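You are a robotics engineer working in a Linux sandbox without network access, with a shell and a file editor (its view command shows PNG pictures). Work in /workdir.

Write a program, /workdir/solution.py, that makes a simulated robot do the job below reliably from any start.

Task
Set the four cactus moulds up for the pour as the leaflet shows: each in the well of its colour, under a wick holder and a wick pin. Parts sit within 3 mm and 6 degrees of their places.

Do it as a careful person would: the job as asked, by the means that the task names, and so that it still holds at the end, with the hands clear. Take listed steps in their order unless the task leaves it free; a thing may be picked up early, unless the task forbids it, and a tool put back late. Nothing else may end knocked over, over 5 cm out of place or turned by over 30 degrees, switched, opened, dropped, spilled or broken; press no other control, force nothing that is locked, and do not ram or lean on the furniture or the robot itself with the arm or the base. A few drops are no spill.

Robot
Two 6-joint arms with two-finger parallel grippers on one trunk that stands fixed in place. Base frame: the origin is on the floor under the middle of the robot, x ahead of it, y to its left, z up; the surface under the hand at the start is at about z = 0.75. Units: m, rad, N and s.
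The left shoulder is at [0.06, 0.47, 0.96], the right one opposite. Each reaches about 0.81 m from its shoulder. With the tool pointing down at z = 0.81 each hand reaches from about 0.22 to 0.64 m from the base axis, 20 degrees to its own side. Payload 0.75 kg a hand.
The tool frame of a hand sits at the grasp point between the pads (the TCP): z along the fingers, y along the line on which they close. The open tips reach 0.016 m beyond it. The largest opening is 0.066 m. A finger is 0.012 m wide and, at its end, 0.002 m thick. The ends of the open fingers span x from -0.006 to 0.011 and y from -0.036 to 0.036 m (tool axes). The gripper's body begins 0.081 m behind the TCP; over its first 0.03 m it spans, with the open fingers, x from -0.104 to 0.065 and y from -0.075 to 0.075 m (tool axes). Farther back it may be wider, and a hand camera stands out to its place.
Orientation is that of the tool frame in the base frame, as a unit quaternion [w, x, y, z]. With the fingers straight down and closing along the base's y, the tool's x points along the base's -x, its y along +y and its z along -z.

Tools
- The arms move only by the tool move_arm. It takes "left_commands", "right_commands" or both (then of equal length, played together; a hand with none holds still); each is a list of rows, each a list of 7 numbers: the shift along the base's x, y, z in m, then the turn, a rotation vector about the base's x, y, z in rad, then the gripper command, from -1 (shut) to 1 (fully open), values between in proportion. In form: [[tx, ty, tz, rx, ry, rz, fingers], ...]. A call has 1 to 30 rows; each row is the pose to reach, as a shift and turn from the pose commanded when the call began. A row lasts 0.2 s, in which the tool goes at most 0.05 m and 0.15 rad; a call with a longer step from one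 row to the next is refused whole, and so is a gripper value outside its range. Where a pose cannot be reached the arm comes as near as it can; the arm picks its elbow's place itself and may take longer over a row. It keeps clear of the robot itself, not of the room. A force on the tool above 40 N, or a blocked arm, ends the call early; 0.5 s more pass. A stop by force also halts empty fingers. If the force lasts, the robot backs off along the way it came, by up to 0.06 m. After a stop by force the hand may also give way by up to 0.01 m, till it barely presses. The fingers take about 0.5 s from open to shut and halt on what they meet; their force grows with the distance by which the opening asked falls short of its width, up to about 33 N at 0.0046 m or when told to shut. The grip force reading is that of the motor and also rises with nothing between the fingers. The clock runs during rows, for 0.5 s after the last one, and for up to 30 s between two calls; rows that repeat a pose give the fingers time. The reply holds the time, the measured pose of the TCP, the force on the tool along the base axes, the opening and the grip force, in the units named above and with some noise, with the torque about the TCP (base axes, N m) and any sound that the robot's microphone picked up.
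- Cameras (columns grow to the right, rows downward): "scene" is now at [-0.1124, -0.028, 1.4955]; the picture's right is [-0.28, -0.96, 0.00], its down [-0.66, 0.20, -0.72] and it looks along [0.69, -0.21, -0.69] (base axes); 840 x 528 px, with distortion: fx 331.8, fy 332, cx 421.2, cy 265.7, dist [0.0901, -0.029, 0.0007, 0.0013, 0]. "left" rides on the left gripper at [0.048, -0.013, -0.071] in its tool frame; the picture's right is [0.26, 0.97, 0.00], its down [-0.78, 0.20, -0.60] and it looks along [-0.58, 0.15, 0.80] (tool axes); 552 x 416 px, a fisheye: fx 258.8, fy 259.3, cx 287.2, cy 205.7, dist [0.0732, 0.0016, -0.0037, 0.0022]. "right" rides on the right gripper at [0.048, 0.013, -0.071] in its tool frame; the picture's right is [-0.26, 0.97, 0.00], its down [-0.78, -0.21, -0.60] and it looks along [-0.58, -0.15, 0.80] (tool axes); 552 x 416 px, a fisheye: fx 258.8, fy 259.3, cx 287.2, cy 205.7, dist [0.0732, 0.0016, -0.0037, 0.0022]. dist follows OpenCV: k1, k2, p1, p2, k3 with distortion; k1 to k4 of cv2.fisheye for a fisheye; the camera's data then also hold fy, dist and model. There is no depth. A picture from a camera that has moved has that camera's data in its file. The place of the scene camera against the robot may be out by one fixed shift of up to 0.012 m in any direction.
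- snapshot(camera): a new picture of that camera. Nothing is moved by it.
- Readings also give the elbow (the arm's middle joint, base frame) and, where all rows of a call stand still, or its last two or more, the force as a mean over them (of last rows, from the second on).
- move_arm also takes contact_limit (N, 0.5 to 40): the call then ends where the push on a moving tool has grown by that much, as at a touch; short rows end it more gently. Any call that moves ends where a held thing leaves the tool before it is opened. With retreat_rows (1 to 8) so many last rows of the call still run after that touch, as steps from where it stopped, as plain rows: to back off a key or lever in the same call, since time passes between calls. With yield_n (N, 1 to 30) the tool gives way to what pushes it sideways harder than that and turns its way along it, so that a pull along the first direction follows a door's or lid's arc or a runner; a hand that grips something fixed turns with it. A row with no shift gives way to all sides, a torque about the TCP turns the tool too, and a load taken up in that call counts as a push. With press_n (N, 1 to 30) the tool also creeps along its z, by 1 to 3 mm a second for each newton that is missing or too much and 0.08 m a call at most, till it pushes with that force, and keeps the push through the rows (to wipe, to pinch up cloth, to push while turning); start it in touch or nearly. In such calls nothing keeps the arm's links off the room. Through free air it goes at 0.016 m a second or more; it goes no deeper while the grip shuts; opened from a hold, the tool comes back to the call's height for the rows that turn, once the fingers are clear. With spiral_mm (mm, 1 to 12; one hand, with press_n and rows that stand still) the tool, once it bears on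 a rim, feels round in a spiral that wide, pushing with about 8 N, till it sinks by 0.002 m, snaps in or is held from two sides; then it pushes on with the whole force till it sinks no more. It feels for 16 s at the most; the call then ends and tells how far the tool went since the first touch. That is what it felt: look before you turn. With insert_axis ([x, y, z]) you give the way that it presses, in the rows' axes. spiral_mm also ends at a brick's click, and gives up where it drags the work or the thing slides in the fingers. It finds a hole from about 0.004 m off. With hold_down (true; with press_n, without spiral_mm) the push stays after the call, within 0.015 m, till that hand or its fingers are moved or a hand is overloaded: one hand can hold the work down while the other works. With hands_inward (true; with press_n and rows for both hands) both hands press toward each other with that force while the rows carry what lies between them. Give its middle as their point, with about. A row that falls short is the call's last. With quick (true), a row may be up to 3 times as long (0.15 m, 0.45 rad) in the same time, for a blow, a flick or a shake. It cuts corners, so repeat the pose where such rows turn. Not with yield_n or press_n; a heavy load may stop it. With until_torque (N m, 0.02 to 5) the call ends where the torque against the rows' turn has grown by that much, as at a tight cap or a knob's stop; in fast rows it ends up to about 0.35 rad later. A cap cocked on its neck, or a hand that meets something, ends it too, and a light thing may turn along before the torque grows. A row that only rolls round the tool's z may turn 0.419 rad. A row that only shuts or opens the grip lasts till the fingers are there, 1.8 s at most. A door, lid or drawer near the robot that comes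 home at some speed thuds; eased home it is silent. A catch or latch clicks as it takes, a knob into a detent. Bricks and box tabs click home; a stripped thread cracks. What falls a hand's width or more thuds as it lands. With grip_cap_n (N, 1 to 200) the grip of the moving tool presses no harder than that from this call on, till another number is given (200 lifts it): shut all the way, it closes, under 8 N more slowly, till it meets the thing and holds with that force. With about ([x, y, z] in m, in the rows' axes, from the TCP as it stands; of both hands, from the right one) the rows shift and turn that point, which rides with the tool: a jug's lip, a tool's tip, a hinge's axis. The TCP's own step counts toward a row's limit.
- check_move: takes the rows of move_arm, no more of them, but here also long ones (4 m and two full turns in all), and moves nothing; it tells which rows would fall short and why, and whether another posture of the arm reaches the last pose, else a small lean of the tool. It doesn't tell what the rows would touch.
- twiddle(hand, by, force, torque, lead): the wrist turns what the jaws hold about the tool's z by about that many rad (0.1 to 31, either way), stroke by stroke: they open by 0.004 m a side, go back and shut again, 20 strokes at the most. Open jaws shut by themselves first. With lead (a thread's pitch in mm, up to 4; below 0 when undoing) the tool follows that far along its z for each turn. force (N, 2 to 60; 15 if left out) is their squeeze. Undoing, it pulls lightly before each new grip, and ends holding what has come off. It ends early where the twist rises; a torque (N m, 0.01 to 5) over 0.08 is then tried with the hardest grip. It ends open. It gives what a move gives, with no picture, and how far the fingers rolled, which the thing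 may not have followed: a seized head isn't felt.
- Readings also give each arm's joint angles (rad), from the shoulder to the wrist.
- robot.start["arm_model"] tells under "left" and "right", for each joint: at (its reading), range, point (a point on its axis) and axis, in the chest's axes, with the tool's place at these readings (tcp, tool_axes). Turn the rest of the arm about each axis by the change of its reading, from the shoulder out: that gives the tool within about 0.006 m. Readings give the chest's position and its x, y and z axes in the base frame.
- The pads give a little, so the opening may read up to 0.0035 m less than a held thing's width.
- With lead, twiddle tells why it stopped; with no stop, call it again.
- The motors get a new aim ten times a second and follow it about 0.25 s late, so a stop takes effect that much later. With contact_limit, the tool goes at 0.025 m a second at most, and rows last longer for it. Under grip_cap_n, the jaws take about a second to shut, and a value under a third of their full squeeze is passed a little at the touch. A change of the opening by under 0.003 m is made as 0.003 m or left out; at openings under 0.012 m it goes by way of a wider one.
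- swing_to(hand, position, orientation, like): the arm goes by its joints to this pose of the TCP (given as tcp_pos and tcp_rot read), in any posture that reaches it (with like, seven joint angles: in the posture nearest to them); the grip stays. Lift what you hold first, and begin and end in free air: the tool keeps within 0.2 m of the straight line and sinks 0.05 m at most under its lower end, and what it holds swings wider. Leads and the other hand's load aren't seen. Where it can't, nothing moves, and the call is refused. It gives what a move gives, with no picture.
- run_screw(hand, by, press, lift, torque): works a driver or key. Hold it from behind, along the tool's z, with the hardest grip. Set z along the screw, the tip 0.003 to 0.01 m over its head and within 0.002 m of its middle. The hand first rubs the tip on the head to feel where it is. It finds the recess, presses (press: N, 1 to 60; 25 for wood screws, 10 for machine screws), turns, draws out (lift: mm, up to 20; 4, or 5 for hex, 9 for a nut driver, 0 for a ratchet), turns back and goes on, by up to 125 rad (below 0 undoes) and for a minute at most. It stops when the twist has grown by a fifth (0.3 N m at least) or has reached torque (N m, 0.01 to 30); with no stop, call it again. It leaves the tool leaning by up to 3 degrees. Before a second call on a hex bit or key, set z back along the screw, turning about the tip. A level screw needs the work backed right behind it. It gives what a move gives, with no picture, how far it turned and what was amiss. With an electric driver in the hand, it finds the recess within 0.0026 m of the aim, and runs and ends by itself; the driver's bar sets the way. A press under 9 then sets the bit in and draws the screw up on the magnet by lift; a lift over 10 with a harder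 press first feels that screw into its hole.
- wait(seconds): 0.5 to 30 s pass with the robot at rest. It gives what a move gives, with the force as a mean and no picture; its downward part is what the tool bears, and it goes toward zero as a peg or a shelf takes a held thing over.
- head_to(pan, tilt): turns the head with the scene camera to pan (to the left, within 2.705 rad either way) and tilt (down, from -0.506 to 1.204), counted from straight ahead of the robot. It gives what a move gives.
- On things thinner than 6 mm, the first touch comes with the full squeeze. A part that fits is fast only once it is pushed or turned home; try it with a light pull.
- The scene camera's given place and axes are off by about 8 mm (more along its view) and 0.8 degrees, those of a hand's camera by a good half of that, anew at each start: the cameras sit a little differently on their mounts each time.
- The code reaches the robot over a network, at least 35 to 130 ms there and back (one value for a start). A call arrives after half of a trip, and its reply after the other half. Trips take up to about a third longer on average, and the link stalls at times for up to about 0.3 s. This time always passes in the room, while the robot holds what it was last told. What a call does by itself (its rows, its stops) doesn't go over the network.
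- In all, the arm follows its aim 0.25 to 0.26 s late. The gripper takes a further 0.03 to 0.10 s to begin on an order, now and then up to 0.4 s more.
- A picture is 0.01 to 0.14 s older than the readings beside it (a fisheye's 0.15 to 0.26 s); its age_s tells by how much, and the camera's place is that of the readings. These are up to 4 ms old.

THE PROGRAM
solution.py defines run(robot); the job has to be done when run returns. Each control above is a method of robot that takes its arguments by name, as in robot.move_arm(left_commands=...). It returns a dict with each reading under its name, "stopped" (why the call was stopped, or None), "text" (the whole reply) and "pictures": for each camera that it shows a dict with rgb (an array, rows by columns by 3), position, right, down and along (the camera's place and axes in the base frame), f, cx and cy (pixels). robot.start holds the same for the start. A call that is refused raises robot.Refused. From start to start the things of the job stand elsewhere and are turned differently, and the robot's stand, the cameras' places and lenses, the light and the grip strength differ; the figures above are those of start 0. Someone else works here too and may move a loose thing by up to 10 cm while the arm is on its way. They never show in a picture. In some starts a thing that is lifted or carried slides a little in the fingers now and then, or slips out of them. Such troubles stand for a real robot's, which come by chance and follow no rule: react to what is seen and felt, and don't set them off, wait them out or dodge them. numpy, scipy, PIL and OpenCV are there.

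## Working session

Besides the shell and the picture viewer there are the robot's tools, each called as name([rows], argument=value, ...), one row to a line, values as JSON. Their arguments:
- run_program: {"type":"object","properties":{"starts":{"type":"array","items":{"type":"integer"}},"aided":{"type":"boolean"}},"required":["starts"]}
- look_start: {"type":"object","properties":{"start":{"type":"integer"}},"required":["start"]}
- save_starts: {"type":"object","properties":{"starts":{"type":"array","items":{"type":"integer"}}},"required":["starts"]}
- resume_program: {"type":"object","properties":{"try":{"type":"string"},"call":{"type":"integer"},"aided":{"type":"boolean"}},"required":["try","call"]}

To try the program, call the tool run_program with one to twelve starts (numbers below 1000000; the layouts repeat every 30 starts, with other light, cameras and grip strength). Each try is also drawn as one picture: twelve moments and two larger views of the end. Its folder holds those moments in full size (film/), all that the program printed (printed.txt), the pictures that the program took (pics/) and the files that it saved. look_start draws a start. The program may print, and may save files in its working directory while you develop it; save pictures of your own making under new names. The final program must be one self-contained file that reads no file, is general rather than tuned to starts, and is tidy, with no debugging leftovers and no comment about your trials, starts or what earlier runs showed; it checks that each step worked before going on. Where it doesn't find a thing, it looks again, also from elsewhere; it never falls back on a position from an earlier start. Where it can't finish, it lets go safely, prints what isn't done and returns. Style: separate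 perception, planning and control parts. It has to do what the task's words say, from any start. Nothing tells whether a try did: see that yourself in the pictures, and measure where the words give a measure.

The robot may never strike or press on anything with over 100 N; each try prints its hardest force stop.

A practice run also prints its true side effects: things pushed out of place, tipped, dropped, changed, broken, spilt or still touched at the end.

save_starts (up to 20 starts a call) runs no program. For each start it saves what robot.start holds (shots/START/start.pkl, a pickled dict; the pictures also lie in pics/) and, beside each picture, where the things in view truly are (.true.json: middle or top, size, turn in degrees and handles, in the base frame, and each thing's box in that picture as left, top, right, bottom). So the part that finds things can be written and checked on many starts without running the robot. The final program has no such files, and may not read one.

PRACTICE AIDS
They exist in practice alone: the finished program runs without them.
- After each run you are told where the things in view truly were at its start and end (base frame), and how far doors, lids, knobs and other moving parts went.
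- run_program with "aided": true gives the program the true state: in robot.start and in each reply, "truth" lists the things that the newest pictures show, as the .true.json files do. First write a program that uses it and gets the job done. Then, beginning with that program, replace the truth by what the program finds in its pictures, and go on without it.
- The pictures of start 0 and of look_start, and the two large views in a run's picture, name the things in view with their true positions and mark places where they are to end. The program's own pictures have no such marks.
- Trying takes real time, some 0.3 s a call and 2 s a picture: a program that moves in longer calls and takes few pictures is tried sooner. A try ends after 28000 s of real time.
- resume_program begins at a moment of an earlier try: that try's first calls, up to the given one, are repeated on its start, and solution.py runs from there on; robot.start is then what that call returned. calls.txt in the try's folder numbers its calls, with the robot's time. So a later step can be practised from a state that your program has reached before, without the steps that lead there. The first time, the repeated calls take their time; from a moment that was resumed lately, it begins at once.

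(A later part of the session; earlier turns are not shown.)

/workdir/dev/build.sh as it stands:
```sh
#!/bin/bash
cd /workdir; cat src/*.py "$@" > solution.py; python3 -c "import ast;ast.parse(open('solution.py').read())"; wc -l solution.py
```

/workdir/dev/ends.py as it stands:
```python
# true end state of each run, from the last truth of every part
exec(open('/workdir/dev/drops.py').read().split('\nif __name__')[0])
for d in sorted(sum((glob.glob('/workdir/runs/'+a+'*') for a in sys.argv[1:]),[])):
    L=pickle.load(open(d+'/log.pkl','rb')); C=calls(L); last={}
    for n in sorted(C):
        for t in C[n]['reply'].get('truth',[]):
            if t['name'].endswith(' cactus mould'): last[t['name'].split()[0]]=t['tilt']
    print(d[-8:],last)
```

run_program(starts=[832,862,811,816,812,836], aided=true)

```text
start 832: the program ran to its end; ended at 851 s after 524 calls; force stops 0; side effects: none; picture: runs/038_start832/film.png
truly, at the start (base frame, m): pink cactus mould middle [0.465, 0.285, 0.779], turned -90.0 degrees; three-hole wick holder middle [0.465, -0.23, 0.773], turned -90.0 degrees; wick pin middle [0.335, -0.19, 0.792], turned -90.0 degrees; blue cactus mould middle [0.365, 0.285, 0.779], turned -90.0 degrees; three-hole wick holder middle [0.465, -0.27, 0.773], turned -90.0 degrees; wick pin middle [0.335, -0.24, 0.792], turned -90.0 degrees; yellow cactus mould middle [0.465, 0.197, 0.779], turned -90.0 degrees; three-hole wick holder middle [0.465, -0.31, 0.773], turned -90.0 degrees; wick pin middle [0.335, -0.29, 0.792], turned -90.0 degrees; purple cactus mould middle [0.365, 0.197, 0.779], turned -90.0 degrees; three-hole wick holder middle [0.465, -0.35, 0.773], turned -90.0 degrees; wick pin middle [0.335, -0.34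, 0.792], turned -90.0 degrees; cactus mould board middle [0.405, -0.02, 0.778], turned -90.0 degrees; mould stand middle [0.465, -0.02, 0.789], turned -90.0 degrees; seven-cup succulent mould middle [0.611, -0.063, 0.836], turned -80.0 degrees; kitchen scale tare button middle [0.589, 0.07, 0.769], slid to -0.0 (shut 0.0, open 0.002)
truly, at the end (base frame, m): pink cactus mould middle [0.466, 0.1, 0.787], turned -90.0 degrees; three-hole wick holder middle [0.465, 0.1, 0.81], turned -90.0 degrees; wick pin middle [0.465, 0.1, 0.799], turned 55.0 degrees; blue cactus mould middle [0.465, 0.021, 0.787], turned -90.0 degrees; three-hole wick holder middle [0.465, 0.02, 0.81], turned -90.0 degrees; wick pin middle [0.465, 0.02, 0.799], turned -93.0 degrees; yellow cactus mould middle [0.465, -0.06, 0.787], turned -89.0 degrees; three-hole wick holder middle [0.465, -0.06, 0.81], turned -90.0 degrees; wick pin middle [0.464, -0.06, 0.799], turned -88.0 degrees; purple cactus mould middle [0.466, -0.14, 0.787], turned -90.0 degrees; three-hole wick holder middle [0.465, -0.14, 0.81], turned -90.0 degrees; wick pin middle [0.466, -0.14, 0.799], turned -90.0 degrees; cactus mould middle [0.588, -0.588, 0.769], turned -90.0 degrees; small flower mould middle [0.585, -0.533, 0.756], turned -65.0 degrees; brown mailer box middle [0.602, 0.4, 0.763], turned -88.0 degrees; flat daisy mould middle [0.623, -0.461, 0.755], turned -77.0 degrees
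truly, parts that move: kitchen scale tare button slides from 0 (shut) to 2 (open) mm: -0 at the start, -0 to -0 on the way, -0 at the end; heat dial turns from 0 (shut) to 252 (open) degrees: 0 at the start, 0 to 0 on the way, 0 at the end; tool case lid turns from 0 (shut) to 100 (open) degrees: -0 at the start, -0 to -0 on the way, -0 at the end
calls 524 cpu 55 mishaps 0

start 862: the program ran to its end; ended at 799 s after 503 calls; force stops 0; side effects: none; picture: runs/038_start862/film.png
truly, at the start (base frame, m): pink cactus mould middle [0.465, 0.285, 0.779], turned -90.0 degrees; three-hole wick holder middle [0.465, -0.23, 0.773], turned -90.0 degrees; wick pin middle [0.335, -0.19, 0.792], turned -90.0 degrees; blue cactus mould middle [0.365, 0.285, 0.779], turned -90.0 degrees; three-hole wick holder middle [0.465, -0.27, 0.773], turned -90.0 degrees; wick pin middle [0.335, -0.24, 0.792], turned -90.0 degrees; yellow cactus mould middle [0.465, 0.197, 0.779], turned -90.0 degrees; three-hole wick holder middle [0.465, -0.31, 0.773], turned -90.0 degrees; wick pin middle [0.335, -0.29, 0.792], turned -90.0 degrees; purple cactus mould middle [0.365, 0.197, 0.779], turned -90.0 degrees; three-hole wick holder middle [0.465, -0.35, 0.773], turned -90.0 degrees; wick pin middle [0.335, -0.34, 0.792], turned -90.0 degrees; cactus mould board middle [0.405, -0.02, 0.778], turned -90.0 degrees; mould stand middle [0.465, -0.02, 0.789], turned -90.0 degrees; seven-cup succulent mould middle [0.611, -0.063, 0.836], turned -80.0 degrees; kitchen scale tare button middle [0.589, 0.07, 0.769], slid to -0.0 (shut 0.0, open 0.002)
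truly, at the end (base frame, m): pink cactus mould middle [0.465, 0.1, 0.787], turned -90.0 degrees; three-hole wick holder middle [0.465, 0.099, 0.81], turned -90.0 degrees; wick pin middle [0.464, 0.099, 0.799], turned 58.0 degrees; blue cactus mould middle [0.465, 0.021, 0.787], turned -90.0 degrees; three-hole wick holder middle [0.465, 0.02, 0.81], turned -90.0 degrees; wick pin middle [0.465, 0.02, 0.799], turned -88.0 degrees; yellow cactus mould middle [0.466, -0.06, 0.787], turned -90.0 degrees; three-hole wick holder middle [0.465, -0.06, 0.81], turned -90.0 degrees; wick pin middle [0.465, -0.06, 0.799], turned -86.0 degrees; purple cactus mould middle [0.465, -0.14, 0.787], turned -90.0 degrees; three-hole wick holder middle [0.465, -0.14, 0.81], turned -90.0 degrees; wick pin middle [0.464, -0.141, 0.799], turned -85.0 degrees; cactus mould middle [0.587, -0.588, 0.769], turned -90.0 degrees; small flower mould middle [0.584, -0.533, 0.756], turned -65.0 degrees; brown mailer box middle [0.602, 0.4, 0.763], turned -88.0 degrees; flat daisy mould middle [0.623, -0.461, 0.755], turned -77.0 degrees
truly, parts that move: kitchen scale tare button slides from 0 (shut) to 2 (open) mm: -0 at the start, -0 to -0 on the way, -0 at the end; heat dial turns from 0 (shut) to 252 (open) degrees: 0 at the start, 0 to 0 on the way, 0 at the end; tool case lid turns from 0 (shut) to 100 (open) degrees: -0 at the start, -0 to -0 on the way, -0 at the end
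calls 503 cpu 56 mishaps 0

start 811: the program ran to its end; ended at 796 s after 482 calls; force stops 0; side effects: none; picture: runs/038_start811/film.png
truly, at the start (base frame, m): pink cactus mould middle [0.465, 0.235, 0.779], turned -90.0 degrees; three-hole wick holder middle [0.465, -0.28, 0.773], turned -90.0 degrees; wick pin middle [0.335, -0.24, 0.792], turned -90.0 degrees; blue cactus mould middle [0.365, 0.235, 0.779], turned -90.0 degrees; three-hole wick holder middle [0.465, -0.32, 0.773], turned -90.0 degrees; wick pin middle [0.335, -0.29, 0.792], turned -90.0 degrees; yellow cactus mould middle [0.465, 0.147, 0.779], turned -90.0 degrees; three-hole wick holder middle [0.465, -0.36, 0.773], turned -90.0 degrees; wick pin middle [0.335, -0.34, 0.792], turned -90.0 degrees; purple cactus mould middle [0.365, 0.147, 0.779], turned -90.0 degrees; three-hole wick holder middle [0.465, -0.4, 0.773], turned -90.0 degrees; wick pin middle [0.335, -0.39, 0.792], turned -90.0 degrees; cactus mould board middle [0.405, -0.07, 0.778], turned -90.0 degrees; mould stand middle [0.465, -0.07, 0.789], turned -90.0 degrees; seven-cup succulent mould middle [0.611, -0.113, 0.836], turned -80.0 degrees; brown mailer box middle [0.602, 0.35, 0.763], turned -88.0 degrees
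truly, at the end (base frame, m): pink cactus mould middle [0.465, 0.05, 0.787], turned -90.0 degrees; three-hole wick holder middle [0.465, 0.049, 0.81], turned 90.0 degrees; wick pin middle [0.465, 0.049, 0.799], turned -90.0 degrees; blue cactus mould middle [0.465, -0.031, 0.787], turned -90.0 degrees; three-hole wick holder middle [0.465, -0.031, 0.81], turned -90.0 degrees; wick pin middle [0.464, -0.031, 0.799], turned -85.0 degrees; yellow cactus mould middle [0.465, -0.11, 0.787], turned -90.0 degrees; three-hole wick holder middle [0.465, -0.11, 0.81], turned -90.0 degrees; wick pin middle [0.464, -0.11, 0.799], turned -89.0 degrees; purple cactus mould middle [0.465, -0.19, 0.787], turned -91.0 degrees; three-hole wick holder middle [0.464, -0.19, 0.81], turned -90.0 degrees; wick pin middle [0.465, -0.19, 0.799], turned -90.0 degrees; small flower mould middle [0.584, -0.583, 0.756], turned -65.0 degrees; cactus mould middle [0.587, -0.638, 0.769], turned -90.0 degrees; flat daisy mould middle [0.623, -0.511, 0.755], turned -77.0 degrees; ink pad middle [0.65, 0.495, 0.758], turned -90.0 degrees
truly, parts that move: kitchen scale tare button slides from 0 (shut) to 2 (open) mm: -0 at the start, -0 to -0 on the way, -0 at the end; tool case lid turns from 0 (shut) to 100 (open) degrees: -0 at the start, -0 to -0 on the way, -0 at the end
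calls 482 cpu 50 mishaps 0

start 816: the program ran to its end; ended at 835 s after 547 calls; force stops 0; side effects: none; picture: runs/038_start816/film.png
truly, at the start (base frame, m): pink cactus mould middle [0.515, 0.185, 0.779], turned -90.0 degrees; three-hole wick holder middle [0.515, -0.33, 0.773], turned -90.0 degrees; wick pin middle [0.385, -0.29, 0.792], turned -90.0 degrees; blue cactus mould middle [0.415, 0.185, 0.779], turned -90.0 degrees; three-hole wick holder middle [0.515, -0.37, 0.773], turned -90.0 degrees; wick pin middle [0.385, -0.34, 0.792], turned -90.0 degrees; yellow cactus mould middle [0.515, 0.097, 0.779], turned -90.0 degrees; three-hole wick holder middle [0.515, -0.41, 0.773], turned -90.0 degrees; wick pin middle [0.385, -0.39, 0.792], turned -90.0 degrees; purple cactus mould middle [0.415, 0.097, 0.779], turned -90.0 degrees; three-hole wick holder middle [0.515, -0.45, 0.773], turned -90.0 degrees; wick pin middle [0.385, -0.44, 0.792], turned -90.0 degrees; cactus mould board middle [0.455, -0.12, 0.778], turned -90.0 degrees; mould stand middle [0.515, -0.12, 0.789], turned -90.0 degrees; kitchen scale tare button middle [0.639, -0.03, 0.769], slid to -0.0 (shut 0.0, open 0.002); seven-cup succulent mould middle [0.661, -0.163, 0.836], turned -80.0 degrees
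truly, at the end (base frame, m): pink cactus mould middle [0.516, 0.0, 0.787], turned -90.0 degrees; three-hole wick holder middle [0.515, -0.001, 0.81], turned -90.0 degrees; wick pin middle [0.515, 0.0, 0.799], turned -89.0 degrees; blue cactus mould middle [0.515, -0.08, 0.787], turned -90.0 degrees; three-hole wick holder middle [0.515, -0.08, 0.81], turned -90.0 degrees; wick pin middle [0.515, -0.081, 0.799], turned -90.0 degrees; yellow cactus mould middle [0.515, -0.16, 0.787], turned -90.0 degrees; three-hole wick holder middle [0.515, -0.16, 0.81], turned -90.0 degrees; wick pin middle [0.514, -0.16, 0.799], turned -90.0 degrees; purple cactus mould middle [0.515, -0.241, 0.787], turned -90.0 degrees; three-hole wick holder middle [0.515, -0.241, 0.81], turned -90.0 degrees; wick pin middle [0.515, -0.241, 0.799], turned -93.0 degrees; small flower mould middle [0.635, -0.633, 0.756], turned -65.0 degrees
truly, parts that move: kitchen scale tare button slides from 0 (shut) to 2 (open) mm: -0 at the start, -0 to -0 on the way, -0 at the end; tool case lid turns from 0 (shut) to 100 (open) degrees: -0 at the start, -0 to -0 on the way, -0 at the end
calls 547 cpu 54 mishaps 0

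start 812: the program ran to its end; ended at 844 s after 522 calls; force stops 0; side effects: none; picture: runs/038_start812/film.png
truly, at the start (base frame, m): pink cactus mould middle [0.415, 0.285, 0.779], turned -90.0 degrees; three-hole wick holder middle [0.415, -0.23, 0.773], turned -90.0 degrees; wick pin middle [0.285, -0.19, 0.792], turned -90.0 degrees; blue cactus mould middle [0.315, 0.285, 0.779], turned -90.0 degrees; three-hole wick holder middle [0.415, -0.27, 0.773], turned -90.0 degrees; wick pin middle [0.285, -0.24, 0.792], turned -90.0 degrees; yellow cactus mould middle [0.415, 0.197, 0.779], turned -90.0 degrees; three-hole wick holder middle [0.415, -0.31, 0.773], turned -90.0 degrees; wick pin middle [0.285, -0.29, 0.792], turned -90.0 degrees; purple cactus mould middle [0.315, 0.197, 0.779], turned -90.0 degrees; three-hole wick holder middle [0.415, -0.35, 0.773], turned -90.0 degrees; wick pin middle [0.285, -0.34, 0.792], turned -90.0 degrees; cactus mould board middle [0.355, -0.02, 0.778], turned -90.0 degrees; mould stand middle [0.415, -0.02, 0.789], turned -90.0 degrees; seven-cup succulent mould middle [0.561, -0.063, 0.836], turned -80.0 degrees; kitchen scale tare button middle [0.539, 0.07, 0.769], slid to -0.0 (shut 0.0, open 0.002)
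truly, at the end (base frame, m): pink cactus mould middle [0.415, 0.1, 0.787], turned -90.0 degrees; three-hole wick holder middle [0.414, 0.1, 0.81], turned -90.0 degrees; wick pin middle [0.414, 0.099, 0.799], turned 44.0 degrees; blue cactus mould middle [0.414, 0.02, 0.787], turned -90.0 degrees; three-hole wick holder middle [0.415, 0.019, 0.81], turned -90.0 degrees; wick pin middle [0.414, 0.019, 0.799], turned -90.0 degrees; yellow cactus mould middle [0.415, -0.059, 0.787], turned -90.0 degrees; three-hole wick holder middle [0.415, -0.059, 0.81], turned -90.0 degrees; wick pin middle [0.415, -0.06, 0.799], turned -4.0 degrees; purple cactus mould middle [0.415, -0.14, 0.787], turned -90.0 degrees; three-hole wick holder middle [0.415, -0.141, 0.81], turned -90.0 degrees; wick pin middle [0.415, -0.141, 0.799], turned -92.0 degrees; cactus mould middle [0.537, -0.588, 0.769], turned -90.0 degrees; small flower mould middle [0.534, -0.533, 0.756], turned -65.0 degrees; brown mailer box middle [0.552, 0.4, 0.763], turned -88.0 degrees; flat daisy mould middle [0.573, -0.461, 0.755], turned -77.0 degrees
truly, parts that move: kitchen scale tare button slides from 0 (shut) to 2 (open) mm: -0 at the start, -0 to -0 on the way, -0 at the end; tool case lid turns from 0 (shut) to 100 (open) degrees: -0 at the start, -0 to -0 on the way, -0 at the end; heat dial turns from 0 (shut) to 252 (open) degrees: 0 at the start, 0 to 0 on the way, 0 at the end
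408 advance: right arm stopped: stopped in row 10 (right hand): he
calls 522 cpu 60 mishaps 1

start 836: the program ran to its end; ended at 791 s after 489 calls; force stops 0; side effects: none; picture: runs/038_start836/film.png
truly, at the start (base frame, m): pink cactus mould middle [0.415, 0.285, 0.779], turned -90.0 degrees; three-hole wick holder middle [0.415, -0.23, 0.773], turned -90.0 degrees; wick pin middle [0.285, -0.19, 0.792], turned -90.0 degrees; blue cactus mould middle [0.315, 0.285, 0.779], turned -90.0 degrees; three-hole wick holder middle [0.415, -0.27, 0.773], turned -90.0 degrees; wick pin middle [0.285, -0.24, 0.792], turned -90.0 degrees; yellow cactus mould middle [0.415, 0.197, 0.779], turned -90.0 degrees; three-hole wick holder middle [0.415, -0.31, 0.773], turned -90.0 degrees; wick pin middle [0.285, -0.29, 0.792], turned -90.0 degrees; purple cactus mould middle [0.315, 0.197, 0.779], turned -90.0 degrees; three-hole wick holder middle [0.415, -0.35, 0.773], turned -90.0 degrees; wick pin middle [0.285, -0.34, 0.792], turned -90.0 degrees; mould stand middle [0.415, -0.02, 0.789], turned -90.0 degrees; cactus mould board middle [0.355, -0.02, 0.778], turned -90.0 degrees; seven-cup succulent mould middle [0.561, -0.063, 0.836], turned -80.0 degrees; kitchen scale tare button middle [0.539, 0.07, 0.769], slid to -0.0 (shut 0.0, open 0.002)
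truly, at the end (base frame, m): pink cactus mould middle [0.415, 0.101, 0.787], turned -90.0 degrees; three-hole wick holder middle [0.415, 0.1, 0.81], turned -90.0 degrees; wick pin middle [0.415, 0.1, 0.799], turned -89.0 degrees; blue cactus mould middle [0.416, 0.02, 0.787], turned -90.0 degrees; three-hole wick holder middle [0.415, 0.02, 0.81], turned -90.0 degrees; wick pin middle [0.415, 0.02, 0.799], turned -85.0 degrees; yellow cactus mould middle [0.414, -0.06, 0.787], turned -90.0 degrees; three-hole wick holder middle [0.415, -0.061, 0.81], turned -90.0 degrees; wick pin middle [0.415, -0.061, 0.799], turned -90.0 degrees; purple cactus mould middle [0.416, -0.14, 0.787], turned -91.0 degrees; three-hole wick holder middle [0.415, -0.141, 0.81], turned -90.0 degrees; wick pin middle [0.415, -0.14, 0.799], turned -89.0 degrees; cactus mould middle [0.537, -0.588, 0.769], turned -90.0 degrees; small flower mould middle [0.534, -0.533, 0.756], turned -65.0 degrees; brown mailer box middle [0.552, 0.4, 0.763], turned -88.0 degrees; flat daisy mould middle [0.573, -0.461, 0.755], turned -77.0 degrees
truly, parts that move: kitchen scale tare button slides from 0 (shut) to 2 (open) mm: -0 at the start, -0 to -0 on the way, -0 at the end; heat dial turns from 0 (shut) to 252 (open) degrees: 0 at the start, 0 to 0 on the way, 0 at the end; tool case lid turns from 0 (shut) to 100 (open) degrees: -0 at the start, -0 to -0 on the way, -0 at the end
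67 advance: a part isn't where it was
calls 489 cpu 56 mishaps 1
```

```bash
cd /workdir; export OMP_NUM_THREADS=1; python3 dev/an.py show 038_start812 395 460 | cut -c1-220; python3 dev/ends.py 038; python3 dev/t23.py | head -1
```

```text
395 accept P1 True [-0.2 40.0 9.2] tilt 0.3
===== ('Pin', 'yellow')
--- pick P0 right [275.9 -295.3 762.0] lean 7
396  mv r   F [-136.3 -305.7 6.5] err [-0.5 -1.1 -1.1] 0.3° w 20.7 F [1.7 1.6 -1.9]
398 look [-0.3 0.3 0.7] 0.1° board:99 stand:84 
399  mv r   F [0.4 2.2 -27.3] err [0.0 0.5 -0.3] 0.3° w 28.9 F [-0.1 0.2 2.2]
400 look [0.0 -0.0 -0.3] 0.1° board:76 stand:87 
401  mv r g F [-0.1 -0.4 -16.4] err [-0.1 1.2 0.5] 0.4° w 28.9 F [0.1 0.3 0.5]
402 look [0.0 -0.3 0.1] 0.1° board:87 stand:85 
403 shut w 12.9 f 13.7
404  mv r g   [0.0 0.0 56.0] err [-0.1 -0.2 -0.7] 0.3° w 12.9 F [0.3 -0.3 -1.9]
405 look [0.0 0.5 0.1] 0.1° board:98 stand:80 load:100 dload [-0.2 -0.1 0.0 -0.3 0.3 -0.3] E[-0.4 0.4 0.3] t0
--- place [0.3 -39.9 10.0]
406  mv r   F [0.0 0.0 16.9] err [-0.3 -0.3 -0.2] 0.0° w 12.9 F [0.2 0.5 -2.1]
406 follow Mishap('the right arm stopped: stopped in row 10 (right hand): the held thing left the tool; the commanded pose is now the measured one')
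407 move_arm stopped in row 10 (right hand): the held thing left the tool; the commanded pose is now the measured one
408 wait None
408 MISHAP the right arm stopped: stopped in row 10 (right hand): the held thing left the tool; the commanded pose is now the measured one
408 # recover 
409  mv r g   [0.0 0.0 30.0] err [2.4 2.7 9.5] 1.4° w 0.0 F [0.2 1.0 -1.5]
410 swing_to None
412 look [-0.1 0.5 0.2] 0.2° board:92 stand:85 
===== ('Pin', 'yellow')
412 # search 
413  mv r   F [-9.2 -29.1 -12.0] err [-0.3 -1.0 0.5] 0.3° w 65.5 F [3.9 3.9 -0.3]
415 look [-0.5 0.0 -0.0] 0.1° board:94 stand:80 
415 # examine 
416  mv r   F [16.6 -28.7 -48.0] err [0.3 0.4 0.6] 0.2° w 65.5 F [1.4 1.2 1.2]
417  mv r   F [-0.3 -0.4 -9.8] err [0.2 0.0 0.4] 0.3° w 65.5 F [0.4 0.5 1.5]
419 look [0.1 -0.1 0.0] 0.2° board:100 stand:80 
420  mv r   F [0.0 0.0 9.2] err [-0.2 -0.1 -0.2] 0.2° w 65.5 F [0.6 -0.6 -1.9]
421  mv r   F [-17.7 0.5 0.2] err [-0.3 0.4 -0.5] 0.6° w 65.5 F [-1.1 -1.0 0.3]
422  mv r   F [0.3 -0.4 -8.9] err [0.5 0.2 0.6] 0.1° w 65.5 F [0.4 1.1 0.8]
424 look [-0.3 -0.0 -0.1] 0.1° board:96 stand:89 
424 find P0 True [323.8 -157.0 788.6][9.5 -3.2 -0.0]
--- pick P0 right [323.8 -157.0 788.6] lean 14
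425  mv r   F [-26.2 19.4 -21.6] err [-0.1 0.4 1.4] 0.1° w 65.5 F [2.3 1.3 -0.2]
426  mv r   F [0.1 -0.4 -6.0] err [-0.0 0.2 -0.2] 0.3° w 65.5 F [0.4 0.4 1.1]
428 look [-0.1 -0.4 -0.2] 0.3° board:95 stand:86 
429  mv r   F [0.7 0.2 -24.8] err [-0.2 -0.1 -0.6] 0.2° w 11.8 F [0.7 -0.2 2.0]
430 look [0.4 -0.1 -0.1] 0.1° board:98 stand:67 H1:57 
431  mv r g F [-0.5 0.4 -16.3] err [0.3 -0.5 -0.7] 0.3° w 11.8 F [-0.4 0.2 2.2]
432 look [0.1 -0.0 0.3] 0.1° board:100 stand:87 
433 shut w 1.5 f 14.7
434  mv r g   [0.0 0.0 56.0] err [0.3 0.1 -0.2] 0.2° w 1.5 F [0.3 0.4 -2.2]
435 look [-0.5 -0.2 -0.4] 0.2° board:100 stand:85 load:100 dload [0.0 -0.0 -0.0 0.0 0.0 0.0] E[-0.1 -0.2 1.0] t88
435 # set_down 
--- place [-107.0 -9.6 6.8]
437  mv r   F [-34.5 145.7 1.3] err [0.0 -0.3 0.9] 0.4° w 1.5 F [-1.0 -3.6 0.2]
438  mv r   F [-0.0 0.3 -58.3] err [0.3 -0.5 0.1] 0.3° w 1.5 F [0.3 0.8 0.7]
439 look [0.3 -0.5 -0.4] 0.1° board:50 stand:89 load:100 dload [0.0 -0.0 -0.0 0.0 0.0 0.0] togoal [0.8 -1.2 21.8] tilt 90.4 E[0.2 0.2 0.3] t89
440  mv r g F [-0.6 1.1 -10.7] err [-0.0 0.4 0.3] 0.1° w 1.5 F [0.5 0.7 1.0]
441 look [0.1 -0.3 -0.2] 0.0° board:50 stand:93 H1:52 load:100 dload [0.0 -0.0 -0.0 0.0 0.0 0.0] togoal [0.2 -0.2 11.1] tilt 89.9 E[-0.5 0.2 0.8] t88
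442  mv r g   [-0.0 -0.0 -9.1] err [-0.1 -0.5 -0.9] 0.2° w 1.5 F [-0.3 0.1 1.9]
443 look [-0.1 -0.0 0.1] 0.0° stand:85 load:100 dload [0.0 -0.0 -0.0 0.0 0.0 0.0] togoal [-0.0 -0.8 1.2] tilt 90.1 E[-0.8 -0.4 0.9] t88
445  mv r g F [0.0 0.0 30.0] err [1.1 0.5 0.7] 0.3° w 20.7 F [0.1 0.6 -2.3]
446 look [-0.1 0.0 -0.2] 0.2° board:56 stand:91 
===== ('Pin', 'yellow')
--- pick P0 left [302.2 -35.7 766.0] lean 30
448  mv r   F [-2.0 -502.5 221.7] err [0.6 0.5 -0.6] 0.2° w 20.7 F [-2.5 0.3 -1.7]
449 swing_to None
451  mv l   F [-0.8 -491.2 -205.7] err [-0.9 -0.9 0.8] 0.4° w 20.7 F [-1.6 1.7 0.5]
453 look [-0.9 -0.7 0.1] 0.4° board:75 stand:97 
454  mv l   F [2.5 2.0 -28.6] err [0.7 -1.0 -0.1] 0.5° w 28.5 F [0.6 0.3 1.6]
455 look [-0.1 -0.1 0.2] 0.2° board:69 stand:93 
456  mv l g F [-0.6 1.2 -17.2] err [0.3 0.1 -0.2] 0.4° w 28.5 F [1.4 0.3 0.9]
457 look [0.0 -0.2 0.2] 0.2° board:60 stand:70 
458 shut w 12.6 f 13.6
459  mv l g   [0.0 0.0 56.0] err [-0.1 0.3 0.2] 0.3° w 12.6 F [0.0 -0.8 -1.3]
460 look [-0.1 0.3 -0.4] 0.1° board:90 stand:92 load:98 dload [0.1 -2.2 -0.2 -0.1 -0.2 0.0] E[0.1 0.9 1.0] t90
--- place [0.3 -39.9 10.0]
461  mv l   F [0.0 0.0 64.9] err [-0.2 0.3 0.0] 0.4° w 12.6 F [0.8 -0.2 -2.5]
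start811 {'pink': 0, 'blue': 0, 'yellow': 0, 'purple': 0}
start812 {'pink': 0, 'blue': 0, 'yellow': 0, 'purple': 0}
start816 {'pink': 0, 'blue': 0, 'yellow': 0, 'purple': 0}
start832 {'pink': 0, 'blue': 0, 'yellow': 0, 'purple': 0}
start836 {'pink': 0, 'blue': 0, 'yellow': 0, 'purple': 0}
start862 {'pink': 0, 'blue': 0, 'yellow': 0, 'purple': 0}
311
```

```bash
cd /workdir; dev/build.sh; md5sum solution.py; grep -n "pickle\|open(\|_LOG\|truth" solution.py | head; head -30 solution.py
```

```text
2227 solution.py
5ec1b24c5e402f08e1b581de40c70ee3  solution.py
1834:    def open(self, width):
1904:        arm.open(Fingers.WIDEST)
2018:        arm.open(leg.opening)
2034:            arm.open(leg.opening)
2111:        arm.open(part.shape.WIDTH + RELEASE_ROOM)
2140:            arm.open(Fingers.WIDEST)
2175:                arm.open(Fingers.WIDEST)
"""Sets four cactus moulds up for the pour: mould, wick holder and wick pin at each well.

Parts of the file:
  geometry    poses and rotations
  shapes      what the kit and the fingers look like
  perception  cameras, fitting shapes to pictures, finding things
  planning    the arm's kinematics, choice of hand and grasp
  control     moving a soft arm exactly
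  the job     pick, place, check, and what to do after a mishap

A pose is a 4x4 matrix.  A small change of a pose is [turn, shift] in its own axes.
Lengths are in metres and angles in radians.
"""
from collections import Counter, namedtuple
from itertools import product

import cv2
import numpy as np
from scipy.linalg import block_diag
from scipy.spatial import ConvexHull
from scipy.spatial.transform import Rotation

# ============================================================================ geometry

MM = 1e-3
DEG = np.pi / 180
X, Y, Z = np.eye(3)


def turn(vector):
```

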